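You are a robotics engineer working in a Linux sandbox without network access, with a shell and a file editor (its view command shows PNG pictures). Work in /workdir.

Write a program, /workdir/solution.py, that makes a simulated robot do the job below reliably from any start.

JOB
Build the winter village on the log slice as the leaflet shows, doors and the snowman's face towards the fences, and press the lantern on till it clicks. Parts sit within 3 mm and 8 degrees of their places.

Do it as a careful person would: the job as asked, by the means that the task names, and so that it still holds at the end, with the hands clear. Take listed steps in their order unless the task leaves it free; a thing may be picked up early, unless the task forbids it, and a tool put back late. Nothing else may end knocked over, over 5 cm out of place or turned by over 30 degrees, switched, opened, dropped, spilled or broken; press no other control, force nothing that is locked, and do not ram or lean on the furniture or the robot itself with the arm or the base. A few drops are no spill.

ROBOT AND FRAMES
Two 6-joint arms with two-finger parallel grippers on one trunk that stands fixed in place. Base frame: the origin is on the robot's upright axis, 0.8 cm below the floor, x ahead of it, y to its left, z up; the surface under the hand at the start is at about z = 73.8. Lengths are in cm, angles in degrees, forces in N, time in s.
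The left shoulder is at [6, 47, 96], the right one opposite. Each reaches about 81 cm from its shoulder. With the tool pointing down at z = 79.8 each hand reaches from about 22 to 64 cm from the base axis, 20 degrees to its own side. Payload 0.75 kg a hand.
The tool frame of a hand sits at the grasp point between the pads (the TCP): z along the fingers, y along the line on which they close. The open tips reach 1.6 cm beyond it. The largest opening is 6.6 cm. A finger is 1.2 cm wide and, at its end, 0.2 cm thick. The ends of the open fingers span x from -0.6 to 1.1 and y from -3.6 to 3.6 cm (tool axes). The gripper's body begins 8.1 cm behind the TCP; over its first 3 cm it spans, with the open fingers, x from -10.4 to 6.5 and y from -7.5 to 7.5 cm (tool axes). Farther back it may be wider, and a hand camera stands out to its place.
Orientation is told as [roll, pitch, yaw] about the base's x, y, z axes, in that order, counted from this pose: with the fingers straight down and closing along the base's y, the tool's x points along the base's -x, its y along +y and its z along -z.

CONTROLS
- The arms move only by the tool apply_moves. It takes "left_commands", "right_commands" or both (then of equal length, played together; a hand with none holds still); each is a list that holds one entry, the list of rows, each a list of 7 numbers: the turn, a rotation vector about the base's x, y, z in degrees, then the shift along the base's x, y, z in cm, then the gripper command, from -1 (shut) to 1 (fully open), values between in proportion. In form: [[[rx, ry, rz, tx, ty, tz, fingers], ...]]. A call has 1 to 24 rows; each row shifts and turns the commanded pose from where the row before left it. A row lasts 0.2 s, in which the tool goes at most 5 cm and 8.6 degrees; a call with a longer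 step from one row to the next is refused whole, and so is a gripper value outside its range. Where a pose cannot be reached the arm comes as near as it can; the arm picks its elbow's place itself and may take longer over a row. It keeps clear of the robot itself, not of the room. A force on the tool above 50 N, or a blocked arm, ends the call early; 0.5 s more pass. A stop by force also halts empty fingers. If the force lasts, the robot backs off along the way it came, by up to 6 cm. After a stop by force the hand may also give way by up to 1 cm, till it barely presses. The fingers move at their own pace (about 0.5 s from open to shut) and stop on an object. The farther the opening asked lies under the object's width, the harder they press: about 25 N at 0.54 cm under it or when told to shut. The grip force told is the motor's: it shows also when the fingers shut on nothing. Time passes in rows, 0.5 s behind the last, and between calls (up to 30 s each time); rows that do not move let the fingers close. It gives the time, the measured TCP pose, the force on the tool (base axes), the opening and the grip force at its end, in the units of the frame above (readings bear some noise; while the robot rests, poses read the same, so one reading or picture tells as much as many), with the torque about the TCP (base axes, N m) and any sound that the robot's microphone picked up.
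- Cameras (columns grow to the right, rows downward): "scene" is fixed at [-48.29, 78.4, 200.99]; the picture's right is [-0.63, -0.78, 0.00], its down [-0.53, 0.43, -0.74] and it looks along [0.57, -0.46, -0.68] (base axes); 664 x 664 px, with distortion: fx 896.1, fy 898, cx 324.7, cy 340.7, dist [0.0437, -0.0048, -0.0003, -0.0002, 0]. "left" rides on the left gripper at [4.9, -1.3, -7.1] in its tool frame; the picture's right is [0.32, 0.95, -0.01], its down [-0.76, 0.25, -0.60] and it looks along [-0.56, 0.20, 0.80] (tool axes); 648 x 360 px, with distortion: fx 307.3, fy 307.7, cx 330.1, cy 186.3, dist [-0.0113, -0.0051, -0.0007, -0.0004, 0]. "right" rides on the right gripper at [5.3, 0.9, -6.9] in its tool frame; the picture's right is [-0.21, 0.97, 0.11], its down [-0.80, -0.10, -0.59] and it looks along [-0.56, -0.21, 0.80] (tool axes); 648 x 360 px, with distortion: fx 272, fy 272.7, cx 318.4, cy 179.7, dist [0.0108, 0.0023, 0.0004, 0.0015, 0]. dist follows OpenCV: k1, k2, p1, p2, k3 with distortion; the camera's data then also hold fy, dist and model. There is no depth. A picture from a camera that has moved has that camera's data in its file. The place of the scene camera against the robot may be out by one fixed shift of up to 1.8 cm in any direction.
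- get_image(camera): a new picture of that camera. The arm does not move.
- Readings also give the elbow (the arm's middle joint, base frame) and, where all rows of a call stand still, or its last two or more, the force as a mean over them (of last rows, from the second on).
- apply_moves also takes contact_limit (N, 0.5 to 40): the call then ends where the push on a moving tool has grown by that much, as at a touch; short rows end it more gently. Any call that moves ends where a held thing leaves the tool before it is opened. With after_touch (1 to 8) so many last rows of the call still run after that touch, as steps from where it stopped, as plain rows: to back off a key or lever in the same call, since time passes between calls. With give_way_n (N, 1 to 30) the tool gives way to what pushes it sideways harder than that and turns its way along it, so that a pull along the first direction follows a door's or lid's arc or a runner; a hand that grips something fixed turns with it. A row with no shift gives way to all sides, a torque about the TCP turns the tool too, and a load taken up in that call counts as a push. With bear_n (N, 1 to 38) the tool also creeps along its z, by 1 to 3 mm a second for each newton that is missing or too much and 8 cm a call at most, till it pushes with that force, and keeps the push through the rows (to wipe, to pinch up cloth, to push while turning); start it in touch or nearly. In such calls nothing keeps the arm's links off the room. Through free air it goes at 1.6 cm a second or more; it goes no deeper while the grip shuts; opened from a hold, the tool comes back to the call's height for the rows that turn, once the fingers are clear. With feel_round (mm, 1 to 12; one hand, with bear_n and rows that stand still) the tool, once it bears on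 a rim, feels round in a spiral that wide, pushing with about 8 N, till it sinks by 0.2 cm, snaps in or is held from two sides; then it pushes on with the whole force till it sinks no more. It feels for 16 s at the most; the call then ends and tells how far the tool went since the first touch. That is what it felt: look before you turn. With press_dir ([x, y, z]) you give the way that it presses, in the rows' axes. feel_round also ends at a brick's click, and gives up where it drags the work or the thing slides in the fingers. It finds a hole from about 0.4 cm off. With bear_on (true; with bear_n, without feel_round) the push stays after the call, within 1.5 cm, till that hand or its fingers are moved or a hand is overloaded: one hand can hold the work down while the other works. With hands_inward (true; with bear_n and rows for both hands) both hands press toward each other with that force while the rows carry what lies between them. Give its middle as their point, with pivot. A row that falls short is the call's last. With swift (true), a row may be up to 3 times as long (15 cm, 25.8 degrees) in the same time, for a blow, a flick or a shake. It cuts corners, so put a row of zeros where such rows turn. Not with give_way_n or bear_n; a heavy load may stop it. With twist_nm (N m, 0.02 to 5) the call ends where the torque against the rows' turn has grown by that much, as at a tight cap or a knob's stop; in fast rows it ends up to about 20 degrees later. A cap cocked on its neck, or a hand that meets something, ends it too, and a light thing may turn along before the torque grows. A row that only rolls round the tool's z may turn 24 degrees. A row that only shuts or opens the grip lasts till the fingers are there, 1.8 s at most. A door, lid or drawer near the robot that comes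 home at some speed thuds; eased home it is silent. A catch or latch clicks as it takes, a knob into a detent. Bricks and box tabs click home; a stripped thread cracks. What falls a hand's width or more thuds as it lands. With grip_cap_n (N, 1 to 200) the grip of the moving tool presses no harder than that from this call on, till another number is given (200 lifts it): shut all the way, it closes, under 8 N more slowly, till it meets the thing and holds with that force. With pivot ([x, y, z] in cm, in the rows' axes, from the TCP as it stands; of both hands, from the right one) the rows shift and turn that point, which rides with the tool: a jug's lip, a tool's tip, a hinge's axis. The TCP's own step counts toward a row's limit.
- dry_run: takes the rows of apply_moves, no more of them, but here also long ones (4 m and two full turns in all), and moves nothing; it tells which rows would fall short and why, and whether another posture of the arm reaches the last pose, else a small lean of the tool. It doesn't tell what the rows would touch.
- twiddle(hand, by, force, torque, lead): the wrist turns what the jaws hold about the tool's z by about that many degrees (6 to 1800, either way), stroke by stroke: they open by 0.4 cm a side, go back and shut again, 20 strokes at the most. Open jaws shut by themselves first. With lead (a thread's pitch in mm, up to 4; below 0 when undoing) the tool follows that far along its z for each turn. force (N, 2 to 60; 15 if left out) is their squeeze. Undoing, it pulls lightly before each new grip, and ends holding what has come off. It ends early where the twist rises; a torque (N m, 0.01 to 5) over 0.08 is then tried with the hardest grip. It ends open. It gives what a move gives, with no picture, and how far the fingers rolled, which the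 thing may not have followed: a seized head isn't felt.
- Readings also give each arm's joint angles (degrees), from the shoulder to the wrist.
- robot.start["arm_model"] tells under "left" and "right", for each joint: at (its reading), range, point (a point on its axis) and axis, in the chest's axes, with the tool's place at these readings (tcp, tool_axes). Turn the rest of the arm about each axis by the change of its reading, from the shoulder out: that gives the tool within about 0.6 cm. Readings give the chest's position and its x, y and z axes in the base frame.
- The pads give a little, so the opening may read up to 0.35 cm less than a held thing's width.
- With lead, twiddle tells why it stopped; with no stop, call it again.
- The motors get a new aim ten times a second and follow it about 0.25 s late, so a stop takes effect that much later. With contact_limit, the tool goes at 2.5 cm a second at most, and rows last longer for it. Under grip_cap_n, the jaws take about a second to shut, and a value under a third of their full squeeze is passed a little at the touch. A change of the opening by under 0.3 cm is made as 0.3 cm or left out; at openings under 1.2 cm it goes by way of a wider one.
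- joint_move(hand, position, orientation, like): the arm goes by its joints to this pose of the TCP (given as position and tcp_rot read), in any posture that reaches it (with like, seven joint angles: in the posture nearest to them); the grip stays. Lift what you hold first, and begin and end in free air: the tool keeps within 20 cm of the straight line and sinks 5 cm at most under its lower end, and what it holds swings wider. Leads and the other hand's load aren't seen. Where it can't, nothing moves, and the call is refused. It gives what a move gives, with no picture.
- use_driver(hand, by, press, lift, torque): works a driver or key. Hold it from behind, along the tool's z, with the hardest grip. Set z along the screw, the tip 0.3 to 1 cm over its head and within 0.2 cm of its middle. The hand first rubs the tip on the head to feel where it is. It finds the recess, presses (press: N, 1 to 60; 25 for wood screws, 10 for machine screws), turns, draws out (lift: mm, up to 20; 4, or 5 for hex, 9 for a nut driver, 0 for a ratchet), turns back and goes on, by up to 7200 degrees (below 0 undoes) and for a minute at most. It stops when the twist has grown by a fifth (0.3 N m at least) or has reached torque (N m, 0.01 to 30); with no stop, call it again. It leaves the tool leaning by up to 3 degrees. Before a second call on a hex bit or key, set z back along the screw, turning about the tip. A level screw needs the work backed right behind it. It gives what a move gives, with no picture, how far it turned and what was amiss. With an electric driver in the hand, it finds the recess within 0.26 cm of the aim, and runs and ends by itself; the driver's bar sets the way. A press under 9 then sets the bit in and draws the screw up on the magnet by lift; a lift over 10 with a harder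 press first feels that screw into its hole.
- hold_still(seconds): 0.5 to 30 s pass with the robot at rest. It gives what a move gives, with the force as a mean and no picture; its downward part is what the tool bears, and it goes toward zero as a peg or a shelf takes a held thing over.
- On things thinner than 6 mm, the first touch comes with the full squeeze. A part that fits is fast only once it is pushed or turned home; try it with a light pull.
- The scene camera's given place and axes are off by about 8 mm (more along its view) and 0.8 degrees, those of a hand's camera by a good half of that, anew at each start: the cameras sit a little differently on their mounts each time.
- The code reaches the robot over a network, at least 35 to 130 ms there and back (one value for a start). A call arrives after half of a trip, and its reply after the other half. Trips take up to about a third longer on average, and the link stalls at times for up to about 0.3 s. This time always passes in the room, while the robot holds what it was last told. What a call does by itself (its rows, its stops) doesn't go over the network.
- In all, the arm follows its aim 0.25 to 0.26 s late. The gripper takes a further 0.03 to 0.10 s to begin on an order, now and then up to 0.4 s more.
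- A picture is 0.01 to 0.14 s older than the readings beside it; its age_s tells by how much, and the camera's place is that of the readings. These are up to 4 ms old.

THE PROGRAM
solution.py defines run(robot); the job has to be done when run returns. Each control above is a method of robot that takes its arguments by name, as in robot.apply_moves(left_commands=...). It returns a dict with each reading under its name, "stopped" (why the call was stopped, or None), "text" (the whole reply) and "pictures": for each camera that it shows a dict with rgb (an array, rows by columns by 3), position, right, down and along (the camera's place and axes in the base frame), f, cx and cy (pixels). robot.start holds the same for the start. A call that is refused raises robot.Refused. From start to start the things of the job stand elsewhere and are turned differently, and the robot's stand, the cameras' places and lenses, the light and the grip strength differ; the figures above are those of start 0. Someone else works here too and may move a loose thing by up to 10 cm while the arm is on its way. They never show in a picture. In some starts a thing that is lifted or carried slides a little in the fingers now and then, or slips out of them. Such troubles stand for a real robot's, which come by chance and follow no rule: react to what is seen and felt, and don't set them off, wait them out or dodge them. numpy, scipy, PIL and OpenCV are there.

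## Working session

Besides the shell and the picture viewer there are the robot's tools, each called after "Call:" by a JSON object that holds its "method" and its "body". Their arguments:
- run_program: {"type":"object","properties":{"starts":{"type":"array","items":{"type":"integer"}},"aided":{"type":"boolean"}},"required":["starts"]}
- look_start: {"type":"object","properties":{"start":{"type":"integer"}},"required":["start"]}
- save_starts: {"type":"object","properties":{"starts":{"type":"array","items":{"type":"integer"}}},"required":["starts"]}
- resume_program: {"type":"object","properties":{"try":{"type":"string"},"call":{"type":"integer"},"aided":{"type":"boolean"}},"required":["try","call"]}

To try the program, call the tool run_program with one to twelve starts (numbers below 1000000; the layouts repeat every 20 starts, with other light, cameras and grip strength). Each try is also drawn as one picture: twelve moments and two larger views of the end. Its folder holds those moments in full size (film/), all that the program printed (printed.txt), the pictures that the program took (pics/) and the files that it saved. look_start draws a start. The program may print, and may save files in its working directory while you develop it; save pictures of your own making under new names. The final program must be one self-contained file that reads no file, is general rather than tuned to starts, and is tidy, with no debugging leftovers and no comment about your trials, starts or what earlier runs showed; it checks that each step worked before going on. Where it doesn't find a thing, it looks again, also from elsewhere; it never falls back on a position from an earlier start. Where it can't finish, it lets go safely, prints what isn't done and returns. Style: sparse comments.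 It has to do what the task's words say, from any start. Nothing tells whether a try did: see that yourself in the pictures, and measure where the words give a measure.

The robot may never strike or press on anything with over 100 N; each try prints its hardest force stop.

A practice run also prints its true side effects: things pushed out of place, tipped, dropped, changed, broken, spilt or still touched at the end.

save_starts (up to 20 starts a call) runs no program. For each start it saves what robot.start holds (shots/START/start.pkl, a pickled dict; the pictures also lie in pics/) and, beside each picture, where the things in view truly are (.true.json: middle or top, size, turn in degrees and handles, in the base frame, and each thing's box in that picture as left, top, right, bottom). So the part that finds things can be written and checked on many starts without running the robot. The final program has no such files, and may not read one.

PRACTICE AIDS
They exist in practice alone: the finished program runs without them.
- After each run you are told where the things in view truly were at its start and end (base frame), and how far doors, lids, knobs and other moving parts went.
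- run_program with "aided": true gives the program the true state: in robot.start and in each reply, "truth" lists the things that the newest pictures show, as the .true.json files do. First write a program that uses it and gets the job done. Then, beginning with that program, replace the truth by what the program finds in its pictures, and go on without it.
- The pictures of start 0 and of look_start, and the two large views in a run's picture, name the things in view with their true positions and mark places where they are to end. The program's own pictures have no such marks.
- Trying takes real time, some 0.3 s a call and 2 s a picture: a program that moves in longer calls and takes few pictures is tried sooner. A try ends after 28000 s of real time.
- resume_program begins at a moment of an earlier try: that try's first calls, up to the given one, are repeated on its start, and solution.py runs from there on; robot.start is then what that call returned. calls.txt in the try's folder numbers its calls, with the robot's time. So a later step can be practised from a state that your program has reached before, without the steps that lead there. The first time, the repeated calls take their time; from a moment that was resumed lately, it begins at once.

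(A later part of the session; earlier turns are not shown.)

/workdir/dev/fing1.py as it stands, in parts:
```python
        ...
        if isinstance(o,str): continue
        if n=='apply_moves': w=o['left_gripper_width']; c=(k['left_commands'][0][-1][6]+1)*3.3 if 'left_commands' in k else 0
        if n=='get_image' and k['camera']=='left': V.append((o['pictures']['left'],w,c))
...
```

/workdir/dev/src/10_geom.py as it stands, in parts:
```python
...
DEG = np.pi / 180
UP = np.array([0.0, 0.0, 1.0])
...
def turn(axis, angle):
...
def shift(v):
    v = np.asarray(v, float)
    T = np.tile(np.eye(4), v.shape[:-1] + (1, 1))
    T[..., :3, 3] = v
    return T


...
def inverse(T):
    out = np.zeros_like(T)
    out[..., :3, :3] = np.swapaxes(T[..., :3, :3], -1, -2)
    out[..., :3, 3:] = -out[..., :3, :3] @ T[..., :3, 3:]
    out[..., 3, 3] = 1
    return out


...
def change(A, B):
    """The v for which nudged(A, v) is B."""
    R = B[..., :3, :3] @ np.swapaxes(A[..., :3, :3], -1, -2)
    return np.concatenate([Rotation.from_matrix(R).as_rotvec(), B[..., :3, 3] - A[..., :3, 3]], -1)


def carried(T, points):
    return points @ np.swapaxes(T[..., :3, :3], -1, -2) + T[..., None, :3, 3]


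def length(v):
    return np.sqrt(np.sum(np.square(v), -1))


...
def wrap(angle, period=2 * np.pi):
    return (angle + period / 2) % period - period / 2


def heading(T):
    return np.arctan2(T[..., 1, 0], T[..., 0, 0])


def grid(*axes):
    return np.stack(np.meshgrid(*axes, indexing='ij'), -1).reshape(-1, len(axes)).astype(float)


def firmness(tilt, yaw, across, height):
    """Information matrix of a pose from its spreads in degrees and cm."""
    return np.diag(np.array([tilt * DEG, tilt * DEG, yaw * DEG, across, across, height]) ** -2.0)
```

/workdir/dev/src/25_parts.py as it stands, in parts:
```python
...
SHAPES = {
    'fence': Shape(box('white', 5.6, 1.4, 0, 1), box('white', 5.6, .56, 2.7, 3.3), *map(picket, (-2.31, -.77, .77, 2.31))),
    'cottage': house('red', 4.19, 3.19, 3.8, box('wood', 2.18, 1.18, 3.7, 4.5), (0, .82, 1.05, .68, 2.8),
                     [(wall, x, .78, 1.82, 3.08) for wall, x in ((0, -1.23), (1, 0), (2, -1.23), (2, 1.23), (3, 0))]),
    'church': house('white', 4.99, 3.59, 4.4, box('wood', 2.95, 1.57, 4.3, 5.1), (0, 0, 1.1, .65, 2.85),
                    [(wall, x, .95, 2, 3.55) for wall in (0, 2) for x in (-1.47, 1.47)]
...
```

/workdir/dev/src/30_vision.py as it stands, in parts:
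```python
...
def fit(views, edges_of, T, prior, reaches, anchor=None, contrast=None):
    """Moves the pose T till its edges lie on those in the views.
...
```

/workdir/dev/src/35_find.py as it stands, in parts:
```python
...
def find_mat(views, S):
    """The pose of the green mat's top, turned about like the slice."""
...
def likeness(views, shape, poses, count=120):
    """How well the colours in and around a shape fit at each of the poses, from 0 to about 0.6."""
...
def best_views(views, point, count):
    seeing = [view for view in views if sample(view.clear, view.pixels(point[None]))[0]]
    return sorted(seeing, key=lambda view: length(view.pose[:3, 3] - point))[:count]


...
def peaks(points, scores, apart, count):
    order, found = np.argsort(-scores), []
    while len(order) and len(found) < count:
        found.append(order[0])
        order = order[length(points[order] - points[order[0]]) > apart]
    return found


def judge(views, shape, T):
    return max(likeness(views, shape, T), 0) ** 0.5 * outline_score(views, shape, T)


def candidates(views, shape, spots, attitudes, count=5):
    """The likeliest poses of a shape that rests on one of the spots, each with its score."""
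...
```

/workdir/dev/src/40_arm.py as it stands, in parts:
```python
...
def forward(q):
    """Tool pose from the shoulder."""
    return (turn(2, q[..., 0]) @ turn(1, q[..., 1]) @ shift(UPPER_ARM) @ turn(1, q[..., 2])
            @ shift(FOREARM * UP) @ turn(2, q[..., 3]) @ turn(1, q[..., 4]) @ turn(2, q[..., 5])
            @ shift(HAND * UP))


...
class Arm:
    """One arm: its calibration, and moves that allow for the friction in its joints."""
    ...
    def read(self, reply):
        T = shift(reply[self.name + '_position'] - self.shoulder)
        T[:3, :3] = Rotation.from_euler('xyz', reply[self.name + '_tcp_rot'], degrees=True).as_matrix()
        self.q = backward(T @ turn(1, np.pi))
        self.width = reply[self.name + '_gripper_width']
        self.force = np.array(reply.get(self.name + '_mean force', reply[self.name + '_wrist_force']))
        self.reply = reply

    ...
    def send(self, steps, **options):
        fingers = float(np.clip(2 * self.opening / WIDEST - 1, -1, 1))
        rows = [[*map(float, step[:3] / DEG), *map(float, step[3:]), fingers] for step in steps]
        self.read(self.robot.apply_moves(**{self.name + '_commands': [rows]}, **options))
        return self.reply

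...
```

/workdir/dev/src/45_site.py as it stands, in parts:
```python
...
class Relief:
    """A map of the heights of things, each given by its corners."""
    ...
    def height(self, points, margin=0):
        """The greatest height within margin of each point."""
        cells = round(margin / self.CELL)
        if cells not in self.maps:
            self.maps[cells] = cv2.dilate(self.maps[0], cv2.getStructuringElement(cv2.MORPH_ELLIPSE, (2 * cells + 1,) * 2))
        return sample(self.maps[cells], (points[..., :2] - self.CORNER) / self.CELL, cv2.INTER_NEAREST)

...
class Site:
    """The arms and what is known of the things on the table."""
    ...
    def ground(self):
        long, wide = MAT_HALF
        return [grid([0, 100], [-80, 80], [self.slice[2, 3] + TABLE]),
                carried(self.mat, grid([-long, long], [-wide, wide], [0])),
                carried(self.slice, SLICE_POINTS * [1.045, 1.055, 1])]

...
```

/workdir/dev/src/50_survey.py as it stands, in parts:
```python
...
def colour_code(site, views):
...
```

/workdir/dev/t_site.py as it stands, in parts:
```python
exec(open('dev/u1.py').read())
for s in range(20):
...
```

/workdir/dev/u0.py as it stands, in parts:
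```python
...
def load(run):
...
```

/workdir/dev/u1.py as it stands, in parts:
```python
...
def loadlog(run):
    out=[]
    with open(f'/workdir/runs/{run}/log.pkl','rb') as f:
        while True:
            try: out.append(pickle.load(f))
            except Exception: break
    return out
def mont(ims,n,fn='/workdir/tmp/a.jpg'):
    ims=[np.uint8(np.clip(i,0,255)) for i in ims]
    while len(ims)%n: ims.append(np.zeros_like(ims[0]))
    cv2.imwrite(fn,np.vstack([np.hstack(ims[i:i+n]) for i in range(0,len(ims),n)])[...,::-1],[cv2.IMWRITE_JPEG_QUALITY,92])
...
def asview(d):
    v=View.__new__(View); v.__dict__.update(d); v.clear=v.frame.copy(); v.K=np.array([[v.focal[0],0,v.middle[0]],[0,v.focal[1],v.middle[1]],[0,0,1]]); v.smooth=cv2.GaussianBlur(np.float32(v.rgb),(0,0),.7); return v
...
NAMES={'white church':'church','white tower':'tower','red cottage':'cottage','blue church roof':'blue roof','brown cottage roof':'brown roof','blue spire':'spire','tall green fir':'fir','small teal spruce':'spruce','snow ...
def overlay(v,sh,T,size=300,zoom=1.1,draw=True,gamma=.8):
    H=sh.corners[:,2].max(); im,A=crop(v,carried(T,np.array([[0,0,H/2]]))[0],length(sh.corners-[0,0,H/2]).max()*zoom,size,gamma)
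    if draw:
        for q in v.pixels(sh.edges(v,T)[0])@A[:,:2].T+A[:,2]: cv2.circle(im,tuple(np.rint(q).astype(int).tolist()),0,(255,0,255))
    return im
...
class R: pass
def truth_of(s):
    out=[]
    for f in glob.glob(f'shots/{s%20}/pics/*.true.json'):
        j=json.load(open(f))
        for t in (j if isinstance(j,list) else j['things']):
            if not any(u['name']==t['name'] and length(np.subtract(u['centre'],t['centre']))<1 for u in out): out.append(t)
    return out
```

Call:
{"method": "run_program", "body": {"starts": [1,9,14,18,13], "aided": true}}

```text
start 1: the program ran to its end; ended at 258 s after 180 calls; force stops 0; side effects: none; picture: runs/009_start1/film.png
truly, at the start (base frame, cm): log slice middle [46.9, 3.2, 75.1], turned -73.0 degrees; white church middle [57.0, 24.7, 76.5], turned 92.0 degrees; white tower middle [33.9, 33.1, 78.5], turned -171.0 degrees; red cottage middle [57.7, -21.8, 76.2], turned 171.0 degrees; blue church roof middle [47.6, 23.8, 75.4], turned 166.0 degrees; brown cottage roof middle [49.8, -19.5, 75.4], turned -176.0 degrees; blue spire middle [50.3, -32.0, 76.4], turned 59.0 degrees; tall green fir middle [39.9, 34.5, 78.3], turned -14.0 degrees; tall green fir middle [58.6, -30.6, 78.3], turned -104.0 degrees; small teal spruce middle [52.1, 35.3, 77.3], turned -117.0 degrees; small teal spruce middle [45.7, 35.1, 77.3], turned 98.0 degrees; snowman body middle [41.7, -33.2, 76.3], turned -174.0 degrees; snowman head middle [43.6, -24.9, 75.5], turned 142.0 degrees; top hat middle [35.9, -33.8, 74.8], turned 27.0 degrees; lamp post middle [27.4, 41.9, 76.0], turned -152.0 degrees; short picket fence middle [34.4, 22.8, 76.0], turned -77.0 degrees
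truly, at the end (base frame, cm): log slice middle [44.6, 6.0, 75.1], turned -76.0 degrees; white church middle [57.0, 24.7, 76.5], turned 92.0 degrees; white tower middle [33.9, 33.1, 78.5], turned -171.0 degrees; red cottage middle [57.7, -21.8, 76.2], turned 171.0 degrees; blue church roof middle [47.6, 24.0, 75.4], turned 164.0 degrees; brown cottage roof middle [49.8, -19.5, 75.4], turned -176.0 degrees; blue spire middle [50.3, -32.0, 76.4], turned 59.0 degrees; tall green fir middle [39.9, 34.5, 78.3], turned -14.0 degrees; tall green fir middle [58.6, -30.6, 78.3], turned -104.0 degrees; small teal spruce middle [52.1, 35.3, 77.3], turned -117.0 degrees; small teal spruce middle [45.7, 35.1, 77.3], turned 98.0 degrees; snowman body middle [41.7, -33.2, 76.3], turned -174.0 degrees; snowman head middle [43.6, -24.9, 75.5], turned 142.0 degrees; top hat middle [35.9, -33.8, 74.8], turned 27.0 degrees; lamp post middle [27.4, 41.9, 76.0], turned -152.0 degrees; short picket fence middle [34.4, 22.8, 76.0], turned -77.0 degrees

start 9: the program ran to its end; ended at 251 s after 182 calls; force stops 0; side effects: none; picture: runs/009_start9/film.png
truly, at the start (base frame, cm): log slice middle [45.7, 16.0, 75.1], turned -68.0 degrees; white church middle [53.3, 40.3, 76.5], turned -123.0 degrees; white tower middle [27.9, 46.7, 78.5], turned 57.0 degrees; red cottage middle [61.2, -1.0, 76.2], turned -159.0 degrees; blue church roof middle [43.6, 43.8, 75.4], turned -89.0 degrees; brown cottage roof middle [53.3, -4.9, 75.4], turned -6.0 degrees; blue spire middle [49.4, 55.2, 76.4], turned 71.0 degrees; tall green fir middle [35.8, 50.0, 78.3], turned -153.0 degrees; tall green fir middle [63.4, -13.4, 78.3], turned -107.0 degrees; small teal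 spruce middle [58.7, -11.4, 77.3], turned 129.0 degrees; small teal spruce middle [41.1, 51.0, 77.3], turned -11.0 degrees; snowman body middle [47.9, -17.4, 76.3], turned 71.0 degrees; snowman head middle [45.0, -7.4, 75.5], turned -109.0 degrees; top hat middle [40.3, -15.8, 74.8], turned 76.0 degrees; lamp post middle [36.2, 41.3, 76.4], turned 77.0 degrees; short picket fence middle [29.2, 38.4, 76.0], turned -141.0 degrees
truly, at the end (base frame, cm): log slice middle [43.4, 17.9, 75.1], turned -71.0 degrees; white church middle [53.3, 40.3, 76.5], turned -123.0 degrees; white tower middle [28.0, 46.7, 78.5], turned 57.0 degrees; red cottage middle [61.2, -1.1, 76.2], turned -159.0 degrees; blue church roof middle [43.7, 43.7, 75.4], turned -89.0 degrees; brown cottage roof middle [53.3, -4.9, 75.4], turned -6.0 degrees; blue spire middle [49.4, 55.2, 76.4], turned 71.0 degrees; tall green fir middle [35.8, 50.0, 78.3], turned -153.0 degrees; tall green fir middle [63.4, -13.4, 78.3], turned -107.0 degrees; small teal spruce middle [58.8, -11.4, 77.3], turned 129.0 degrees; small teal spruce middle [41.1, 51.0, 77.3], turned -11.0 degrees; snowman body middle [47.9, -17.4, 76.3], turned 71.0 degrees; snowman head middle [45.1, -7.4, 75.5], turned -109.0 degrees; top hat middle [40.3, -15.8, 74.8], turned 76.0 degrees; lamp post middle [36.3, 41.3, 76.4], turned 77.0 degrees; short picket fence middle [29.2, 38.4, 76.0], turned -141.0 degrees

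start 14: the program ran to its end; ended at 249 s after 180 calls; force stops 0; side effects: none; picture: runs/009_start14/film.png
truly, at the start (base frame, cm): log slice middle [54.9, 3.6, 75.3], turned -87.0 degrees; white church middle [61.1, 27.0, 76.6], turned 131.0 degrees; white tower middle [60.5, -28.9, 78.7], turned -171.0 degrees; red cottage middle [66.2, -17.4, 76.3], turned -79.0 degrees; blue church roof middle [52.6, 31.6, 75.6], turned 77.0 degrees; brown cottage roof middle [60.0, -18.7, 75.6], turned 29.0 degrees; blue spire middle [35.5, 38.6, 76.6], turned 158.0 degrees; tall green fir middle [42.7, 39.2, 78.5], turned -109.0 degrees; tall green fir middle [66.8, -28.2, 78.5], turned 104.0 degrees; small teal spruce middle [51.0, 41.3, 77.5], turned -79.0 degrees; small teal spruce middle [62.2, 38.6, 77.5], turned -53.0 degrees; snowman body middle [53.1, -25.4, 76.4], turned -24.0 degrees; snowman head middle [50.6, -19.8, 75.6], turned -73.0 degrees; top hat middle [46.5, -26.9, 75.0], turned 110.0 degrees; lamp post middle [45.9, 30.2, 76.6], turned 74.0 degrees; short picket fence middle [39.9, 27.5, 76.2], turned 47.0 degrees
truly, at the end (base frame, cm): log slice middle [52.6, 5.8, 75.3], turned -90.0 degrees; white church middle [61.1, 27.0, 76.6], turned 131.0 degrees; white tower middle [60.5, -28.9, 78.7], turned -171.0 degrees; red cottage middle [66.3, -17.4, 76.3], turned -79.0 degrees; blue church roof middle [52.6, 31.6, 75.6], turned 77.0 degrees; brown cottage roof middle [60.1, -18.7, 75.6], turned 29.0 degrees; blue spire middle [35.5, 38.6, 76.6], turned 158.0 degrees; tall green fir middle [42.7, 39.2, 78.5], turned -109.0 degrees; tall green fir middle [66.8, -28.2, 78.5], turned 104.0 degrees; small teal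 spruce middle [51.0, 41.3, 77.5], turned -79.0 degrees; small teal spruce middle [62.2, 38.6, 77.5], turned -53.0 degrees; snowman body middle [53.1, -25.4, 76.4], turned -24.0 degrees; snowman head middle [50.6, -19.8, 75.6], turned -73.0 degrees; top hat middle [46.5, -26.9, 75.0], turned 110.0 degrees; lamp post middle [45.9, 30.2, 76.6], turned 74.0 degrees; short picket fence middle [43.5, -21.1, 76.2], turned -135.0 degrees

start 18: the program ran to its end; ended at 248 s after 180 calls; force stops 0; side effects: none; picture: runs/009_start18/film.png
truly, at the start (base frame, cm): log slice middle [45.6, 8.9, 75.8], turned -70.0 degrees; white church middle [57.7, 30.3, 77.2], turned 87.0 degrees; white tower middle [33.6, 38.3, 79.2], turned 152.0 degrees; red cottage middle [58.2, -12.4, 76.9], turned 135.0 degrees; blue church roof middle [47.6, 30.2, 76.1], turned 43.0 degrees; brown cottage roof middle [50.5, -14.5, 76.1], turned 74.0 degrees; blue spire middle [45.0, 40.9, 77.1], turned -158.0 degrees; tall green fir middle [38.3, 41.6, 79.0], turned -82.0 degrees; tall green fir middle [60.2, -22.5, 79.0], turned 76.0 degrees; small teal spruce middle [53.9, -23.8, 78.0], turned -120.0 degrees; small teal spruce middle [57.5, 40.6, 78.0], turned -50.0 degrees; snowman body middle [42.6, -26.0, 77.0], turned 168.0 degrees; snowman head middle [43.5, -20.0, 76.2], turned 41.0 degrees; top hat middle [38.4, -26.9, 75.5], turned -40.0 degrees; lamp post middle [40.1, 32.2, 77.1], turned -67.0 degrees; short picket fence middle [31.7, 31.0, 76.7], turned 124.0 degrees
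truly, at the end (base frame, cm): log slice middle [43.4, 11.3, 75.8], turned -73.0 degrees; white church middle [57.7, 30.3, 77.2], turned 87.0 degrees; white tower middle [33.6, 38.3, 79.2], turned 152.0 degrees; red cottage middle [58.2, -12.4, 76.9], turned 135.0 degrees; blue church roof middle [47.6, 30.2, 76.1], turned 43.0 degrees; brown cottage roof middle [50.5, -14.6, 76.1], turned 74.0 degrees; blue spire middle [45.0, 40.9, 77.1], turned -158.0 degrees; tall green fir middle [38.3, 41.6, 79.0], turned -82.0 degrees; tall green fir middle [60.2, -22.5, 79.0], turned 76.0 degrees; small teal spruce middle [53.9, -23.8, 78.0], turned -120.0 degrees; small teal spruce middle [57.5, 40.5, 78.0], turned -50.0 degrees; snowman body middle [42.7, -26.0, 77.0], turned 168.0 degrees; snowman head middle [43.5, -20.0, 76.2], turned 41.0 degrees; top hat middle [38.4, -26.9, 75.5], turned -40.0 degrees; lamp post middle [40.1, 32.2, 77.1], turned -67.0 degrees; short picket fence middle [31.7, 31.0, 76.7], turned 124.0 degrees

start 13: the program ran to its end; ended at 247 s after 180 calls; force stops 0; side effects: none; picture: runs/009_start13/film.png
truly, at the start (base frame, cm): log slice middle [46.2, -2.4, 76.2], turned -57.0 degrees; white church middle [51.3, 23.8, 77.6], turned 99.0 degrees; white tower middle [56.0, -33.6, 79.6], turned -130.0 degrees; red cottage middle [60.7, -17.2, 77.3], turned 132.0 degrees; blue church roof middle [42.2, 21.6, 76.5], turned -51.0 degrees; brown cottage roof middle [53.1, -25.3, 76.5], turned -94.0 degrees; blue spire middle [24.7, 30.4, 77.5], turned -9.0 degrees; tall green fir middle [30.1, 31.2, 79.4], turned 97.0 degrees; tall green fir middle [64.3, -28.2, 79.4], turned 131.0 degrees; small teal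 spruce middle [48.3, 32.8, 78.4], turned -18.0 degrees; small teal spruce middle [38.0, 31.9, 78.4], turned 65.0 degrees; snowman body middle [48.0, -31.7, 77.4], turned -116.0 degrees; snowman head middle [44.0, -27.7, 76.6], turned -120.0 degrees; top hat middle [40.9, -34.9, 75.9], turned -146.0 degrees; lamp post middle [33.7, 22.6, 77.5], turned 107.0 degrees; short picket fence middle [26.2, 19.8, 77.1], turned 90.0 degrees
truly, at the end (base frame, cm): log slice middle [44.3, 0.2, 76.2], turned -60.0 degrees; white tower middle [56.0, -33.6, 79.6], turned -130.0 degrees; red cottage middle [60.8, -17.2, 77.3], turned 132.0 degrees; brown cottage roof middle [53.1, -25.3, 76.5], turned -94.0 degrees; blue spire middle [24.7, 30.4, 77.5], turned -9.0 degrees; tall green fir middle [30.1, 31.2, 79.4], turned 97.0 degrees; tall green fir middle [64.3, -28.2, 79.4], turned 131.0 degrees; small teal spruce middle [48.3, 32.8, 78.4], turned -18.0 degrees; small teal spruce middle [38.0, 31.9, 78.4], turned 65.0 degrees; snowman body middle [48.0, -31.7, 77.4], turned -116.0 degrees; snowman head middle [44.0, -27.7, 76.6], turned -120.0 degrees; top hat middle [40.9, -34.9, 75.9], turned -146.0 degrees; lamp post middle [33.7, 22.6, 77.5], turned 107.0 degrees; short picket fence middle [26.2, 19.8, 77.1], turned 90.0 degrees; short picket fence middle [38.8, -29.3, 77.1], turned 128.0 degrees; yellow lantern middle [35.3, -17.0, 76.2], turned 53.0 degrees
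```

```bash
cd /workdir && cut -c11-200 runs/009_start1/notes.txt; grep -E "press -(1|3.7)|drag -(2.00|4.00)|moved|SAYS" runs/009_start{9,14}/notes.txt | cut -c38-200
cat > dev/hyst.py <<'E'
exec(open('dev/u1.py').read())
im=np.full((6*170,1300,3),255,np.uint8)
for s,col in zip((1,9,14,18,13),((255,0,0),(0,160,0),(0,0,255),(200,150,0),(0,0,0))):
    D=[d for d in pickle.load(open(f'runs/009_start{s}/hyst.pkl','rb')) if d[0]=='hyst']; e=np.array([d[2]-d[3] for d in D])/DEG
    for j in range(6):
        x=e[:,j]-(e[16:19,j].mean()+e[29:32,j].mean())/2; k=50 if j==1 else 150
        cv2.polylines(im,[np.int32(np.c_[30+np.arange(len(x))*24,170*j+85-x*k])],False,col,1,cv2.LINE_AA)
for j in range(6):
    k=50 if j==1 else 150
    for t in ((-1,0,1) if j==1 else (-.4,-.2,0,.2,.4)): y=int(170*j+85-t*k); im[y,30::4]=120; cv2.putText(im,str(t),(0,y+4),0,.35,(0,0,0))
for i,d in enumerate(D): cv2.putText(im,('%.2f'%d[1]).replace('0.','.').rstrip('0'),(22+24*i,10),0,.28,(0,0,0))
mont([im],1)
E
python3 dev/hyst.py
```

```text
    2 left 9 [ 0.01 -0.24  0.47  0.82 -2.54  2.86] [47.68  3.48 76.21] -72.27
    3 right 9 [ 0.15 -0.2   0.36 -1.02 -1.61 -1.91] [47.33  3.1  76.21] -72.71
    5 press 0.20 [ 0.19  0.09 -0.04] [0.02 0.17 0.14] [ 0.79 -1.23  5.37]
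    5 press -0.10 [ 0.13  0.01 -0.14] [0.04 0.17 0.13] [-3.54  2.28  7.74]
    5 press -0.40 [-0.16 -0.27 -0.14] [0.18 0.15 0.15] [ 0.08 -1.16  9.73]
    5 press -0.70 [-0.44 -0.55 -0.15] [0.3  0.16 0.14] [-0.33  0.16 12.2 ]
    5 press -1.00 [-0.44 -0.55 -0.14] [0.31 0.17 0.13] [-8.04  8.29 15.27]
    5 press -1.30 [-0.79 -0.77 -0.17] [0.48 0.19 0.16] [-0.32  0.23 15.68]
    5 press -1.60 [-1.01 -0.97 -0.08] [0.55 0.2  0.14] [-4.26  3.93 18.75]
    5 press -1.90 [-1.15 -1.12 -0.08] [0.62 0.21 0.14] [-7.92  7.82 20.82]
    5 press -2.20 [-1.29 -1.26 -0.08] [0.72 0.18 0.16] [-11.04  11.05  22.59]
    5 press -2.50 [-1.58 -1.54 -0.08] [0.85 0.19 0.15] [-8.05  7.8  23.83]
    5 press -2.80 [-1.72 -1.68 -0.09] [0.92 0.2  0.16] [-13.9   14.77  26.16]
    5 press -3.10 [-2.07 -2.03 -0.09] [1.11 0.2  0.16] [-15.78  16.91  27.86]
    5 press -3.40 [-2.42 -2.25 -0.12] [1.26 0.22 0.18] [-12.82  13.39  29.24]
    5 press -3.70 [-2.56 -2.39 -0.12] [1.34 0.21 0.16] [-14.68  15.29  30.79]
    5 drag -0.40 [-0.49 -0.39  0.01] [-0.17 -0.15 -0.15] [ 16.74 -18.25   5.88]
    5 drag -0.80 [-0.57 -0.46  0.09] [-0.58 -0.15 -0.15] [ 16.31 -18.82   5.37]
    5 drag -1.20 [-0.5  -0.38  0.07] [-1.04 -0.14 -0.15] [ 15.84 -18.18   4.92]
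    5 drag -1.60 [-0.57 -0.45  0.06] [-1.39 -0.15 -0.15] [ 16.07 -17.55   5.33]
    5 drag -2.00 [-0.51 -0.37  0.05] [-1.81 -0.15 -0.15] [ 15.59 -17.73   4.9 ]
    5 drag -2.40 [-0.44 -0.3   0.04] [-2.22 -0.16 -0.15] [ 15.23 -17.15   4.79]
    5 drag -2.80 [-0.58 -0.44  0.02] [-2.53 -0.13 -0.16] [ 14.95 -17.13   5.51]
    5 drag -3.20 [-0.59 -0.43  0.01] [-2.91 -0.14 -0.14] [ 14.64 -16.83   4.97]
    5 drag -3.60 [-0.52 -0.36  0.  ] [-3.34 -0.13 -0.17] [ 14.4  -16.43   4.77]
    5 drag -4.00 [-0.45 -0.29 -0.  ] [-3.79 -0.12 -0.14] [ 14.38 -16.31   4.69]
    5 log moved 0.96 [-0.01 -0.12 -3.14] [-2.22  2.72  0.01]
   5 press -1.00 [-0.53 -0.4  -0.12] [0.15 0.03 0.04] [-6.53  4.98 17.54]
   5 press -1.30 [-0.53 -0.4  -0.12] [0.15 0.03 0.05] [-8.36  6.66 19.59]
   5 press -1.60 [-0.6  -0.48 -0.02] [0.17 0.03 0.04] [-10.35   8.46  23.97]
   5 press -1.90 [-0.66 -0.55 -0.02] [0.24 0.03 0.03] [-12.95  10.18  26.41]
   5 press -3.70 [-2.18 -2.27  0.27] [1.17 0.03 0.09] [-15.85  13.33  38.37]
   5 drag -2.00 [-0.39 -0.13  0.24] [-1.32 -0.12 -0.27] [ 14.63 -12.2    5.52]
   5 drag -4.00 [-0.32 -0.18  0.38] [-3.32 -0.15 -0.27] [ 13.55 -11.56   5.12]
   5 log moved 0.96 [-0.04  0.05 -2.47] [-2.34  2.01 -0.02]
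    5 press -1.00 [-0.62 -1.23 -0.32] [0.48 0.24 0.26] [-8.67  7.3   9.74]
    5 press -1.30 [-0.83 -1.45 -0.33] [0.55 0.22 0.22] [-13.81  11.86  13.25]
    5 press -1.60 [-1.04 -1.66 -0.34] [0.66 0.23 0.21] [-9.56  8.57 13.39]
    5 press -1.90 [-1.18 -1.8  -0.34] [0.72 0.23 0.2 ] [-15.01  12.8   15.95]
    5 press -3.70 [-2.44 -3.23 -0.33] [1.54 0.23 0.21] [-17.03  15.21  23.83]
    5 drag -2.00 [-0.42 -0.56 -0.31] [-1.51  0.03 -0.03] [ 17.5  -17.17   4.16]
    5 drag -4.00 [-0.52 -0.59 -0.44] [-3.42 -0.05 -0.06] [ 16.19 -15.51   4.09]
    5 log moved 0.95 [-0.05 -0.09 -3.06] [-2.31  2.14 -0.03]
```

View /workdir/tmp/a.jpg

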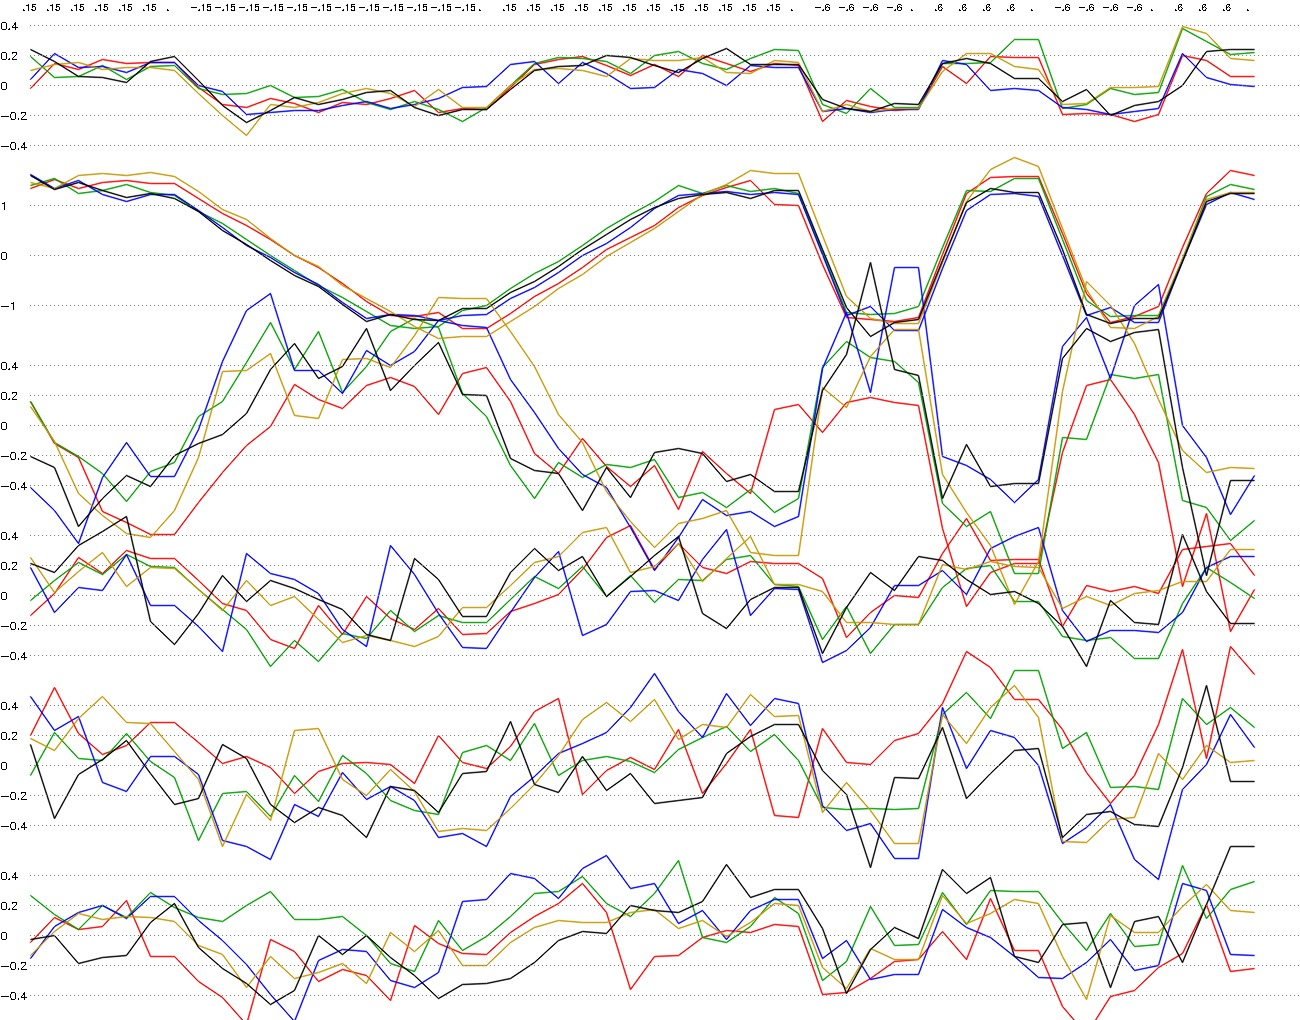

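```bash
cd /workdir && cat > dev/hyst2.py <<'E'
exec(open('dev/u1.py').read())
for name,segs in (('small',[(2,6),(15,19),(28,32)]),('3rows',[(34,37),(39,42)]),('1row',[(44,47)])):
  R_=[];J=[]
  for s in (1,9,14,18,13):
    D=[d for d in pickle.load(open(f'runs/009_start{s}/hyst.pkl','rb')) if d[0]=='hyst']
    for a,b in segs:
        c=np.array([d[2] for d in D[a:b]]); q=np.array([d[3] for d in D[a:b]]); Z=turn(2,-q[0,0])
        e=change(Z@forward(c),Z@forward(q)); R_.append((e-e.mean(0))*np.sqrt((b-a)/(b-a-1))); J.append((c-q-(c-q).mean(0))*np.sqrt((b-a)/(b-a-1)))
  R_=np.concatenate(R_)/([DEG]*3+[.1]*3); print(name,R_.std(0),np.concatenate(J).std(0)/DEG)
  if name=='small': print(np.corrcoef(R_.T))
L=loadlog('009_start1'); print([ (round(o['time_s'],1),len(k['left_commands'][0])) for n,k,o in L[100:112] if n=='apply_moves'])
E
python3 dev/hyst2.py
```

```text
small [0.14 0.14 0.11 0.48 0.37 0.76] [0.05 0.14 0.17 0.17 0.16 0.13]
[[ 1.    0.28 -0.41 -0.27  0.19 -0.07]
 [ 0.28  1.   -0.17 -0.52 -0.25 -0.73]
 [-0.41 -0.17  1.    0.07 -0.05  0.13]
 [-0.27 -0.52  0.07  1.    0.17  0.27]
 [ 0.19 -0.25 -0.05  0.17  1.    0.08]
 [-0.07 -0.73  0.13  0.27  0.08  1.  ]]
3rows [0.13 0.2  0.15 0.66 0.47 1.66] [0.07 0.23 0.25 0.14 0.17 0.17]
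1row [0.08 0.32 0.16 0.85 0.41 2.8 ] [0.06 0.27 0.19 0.11 0.14 0.2 ]
[(163.9, 1), (165.1, 3), (165.9, 1), (166.7, 1), (167.5, 1), (168.3, 1), (169.1, 1), (169.9, 1), (170.7, 1), (171.5, 1), (172.3, 1), (173.2, 1)]
```

```bash
cd /workdir && cat >> dev/u1.py <<'E'
def loadviews(run):
    S,V=pickle.load(open(f'runs/{run}/views.pkl','rb')); V=[asview(d) for d in V]; s=int(run.split('start')[1])
    r=R(); r.start=pickle.load(open(f'shots/{s%20}/start.pkl','rb')); site=Site.__new__(Site); site.arms=[Arm(r,n) for n in('left','right')]; site.slice=S; site.parts=[]
    for v in V: v.arm=site.arms[v.arm=='right']
    site.views=V; site.mat=find_mat(V[::2],S); colour_code(site,V)
    tr=truth_of(s); lg=tr[0]; G=S@inverse(shift([*lg['centre'][:2],lg['foot_top_z'][1]])@turn(2,lg['yaw']*DEG))
    parts=[(NAMES[t['name']],G@shift([*t['centre'][:2],t['foot_top_z'][0]])@turn(2,t['yaw']*DEG)@shift([0,.36*('head' in t['name']),0])) for t in tr if t['name'] in NAMES]
    return site,parts,V
E
cat > dev/det4.py <<'E'
exec(open('dev/u1.py').read())
SYM={'fence':2,'cottage':2,'church':2,'tower':4,'brown roof':2,'blue roof':2}
for run in sys.argv[1:]:
    site,parts,V=loadviews(run); S=site.slice; t0=time.process_time(); V=[v for v in V if v.survey]
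    g=carried(site.mat,grid(np.arange(-44,44,.7),np.arange(-21,17,.7),[0])); g[:,2]=Relief(site.ground()).height(g); spots=g[g[:,2]<S[2,3]-1]; out=[]
    for n,sh in SHAPES.items():
        att=turn(2,np.arange(0,360/SYM.get(n,360),22.5)*DEG); C=candidates(V,sh,spots-.8*UP*(n=='lamp post')*(spots[:,2:]>S[2,3]-3),att)
        def label(T):
            d=[(length(T[:2,3]-P[:2,3]),m,P) for m,P in parts]; d=min(d,key=lambda x:x[0])
            if d[0]>2: return '?'
            if d[1]!=n: return d[1].split()[0][:3] if 'snow' not in d[1] else d[1][-4:]
            return '*' if length(T[:3,3]-d[2][:3,3])<.6 and (n not in SYM or abs(wrap(heading(T)-heading(d[2]),2*np.pi/SYM[n]))<4*DEG) else '~'
        C=sorted(C,key=lambda c:-c[0]); C=[C[i] for i in peaks(np.array([c[1][:3,3] for c in C]),np.array([c[0] for c in C]),2.5,4)]
        out.append(n[-6:]+' '+' '.join('%s%d'%(label(T),100*q) for q,T in C[:2+(n in('fir','spruce','fence'))]))
    print(run,len(V),'%.0fs'%(time.process_time()-t0),'|'.join(out))
E
python3 dev/det4.py 009_start{1,9,14,18,13}
```

```text
009_start1 22 7s fence ?40 *32 body6|ottage *41|church ?10 fen7|tower *30 body3|spire *50 blu7|n roof *39 ?2|e roof *39 spi4|n body *32 tow7|n head *28 ?8|hat *45 lam14|p post *26 hat9|antern ?45 hat23|spruce *30 *30 fir6|fir *23 *18
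009_start9 22 6s fence *29 ?16 chu15|ottage *38|church *28 ?6|tower *32 chu7|spire *53 ?6|n roof *42 ?8|e roof *41 spi8|n body *39 fen8|n head *30 ?8|hat *42 lam29|p post *40 hat10|antern ?33 hat20|spruce *29 *25 ?1|fir *24 *20 ?1
009_start14 22 6s fence ~17 tow8 chu6|ottage *40|church *32 tow8|tower *37 ?3|spire *56 ?8|n roof *39 ?1|e roof *46 ?4|n body tow10 ?6|n head *27 ?7|hat *50 lam31|p post *44 hat13|antern ?36 hat14|spruce *31 *28 fir5|fir *25 *17 ?3
009_start18 22 6s fence ?30 tow7 body5|ottage *40|church ~9 tow7|tower *28 chu4|spire *58 ?9|n roof *36 ?8|e roof *38 spi3|n body *35 tow10|n head *33 ?8|hat *35 lam24|p post *38 hat9|antern ?42 hat9|spruce *32 *19 fir3|fir *18 *16
009_start13 22 6s fence ?35 *35 tow9|ottage *37|church fen15 ?8|tower ~17 chu5|spire *57 blu10|n roof ?9 ?6|e roof *41 spi5|n body tow11 ?9|n head *30 ?12|hat *37 lam24|p post *39 hat8|antern ?40 hat17|spruce *29 *28 ?1|fir *26 *23 ?0
```

```bash
cd /workdir && cat > dev/det5.py <<'E'
exec(open('dev/u1.py').read())
ims=[]
for run,n in [('009_start1','church'),('009_start14','snowman body'),('009_start18','church'),('009_start13','brown roof'),('009_start13','church'),('009_start14','fence')]:
    site,parts,V=loadviews(run); V=[v for v in V if v.survey]; sh=SHAPES[n]; P=[P for m,P in parts if m==n][0]; U=best_views(V,P[:3,3]+sh.middle,7)
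    T,_,met=fit(U,sh.edges,P,firmness(.3,10,.3,.08),[6,4,3,2]); print(run,n,'met %.2f judge %.2f like %.2f all %.2f rough %.2f'%(met,judge(U,sh,T),likeness(U,sh,T),likeness(V,sh,T),likeness(V,sh,T,20)),change(P,T)[3:])
    for v in U[:3]:
        ims.append(overlay(v,sh,T,200,1.6)); rgb=v.rgb; v.rgb=np.uint8(255*v.table[v.codes][...,[0 if 'roof' not in n else 3,9,1]]); ims.append(overlay(v,sh,T,200,1.6,False)); v.rgb=rgb
mont(ims,6)
E
python3 dev/det5.py
```

```text
009_start1 church met 0.84 judge 0.24 like 0.15 all 0.14 rough 0.07 [ 0.27 -0.15 -0.02]
009_start14 snowman body met 0.76 judge 0.28 like 0.17 all 0.17 rough 0.23 [ 0.06 -0.02  0.02]
009_start18 church met 0.82 judge 0.26 like 0.19 all 0.20 rough 0.17 [-0.2   0.07 -0.02]
009_start13 brown roof met 0.90 judge 0.23 like 0.07 all 0.08 rough 0.09 [-0.21 -0.12  0.01]
009_start13 church met 0.78 judge 0.27 like 0.16 all 0.15 rough 0.11 [0.25 0.05 0.04]
009_start14 fence met 0.77 judge 0.28 like 0.36 all 0.35 rough 0.37 [-0.11 -0.15  0.05]
```

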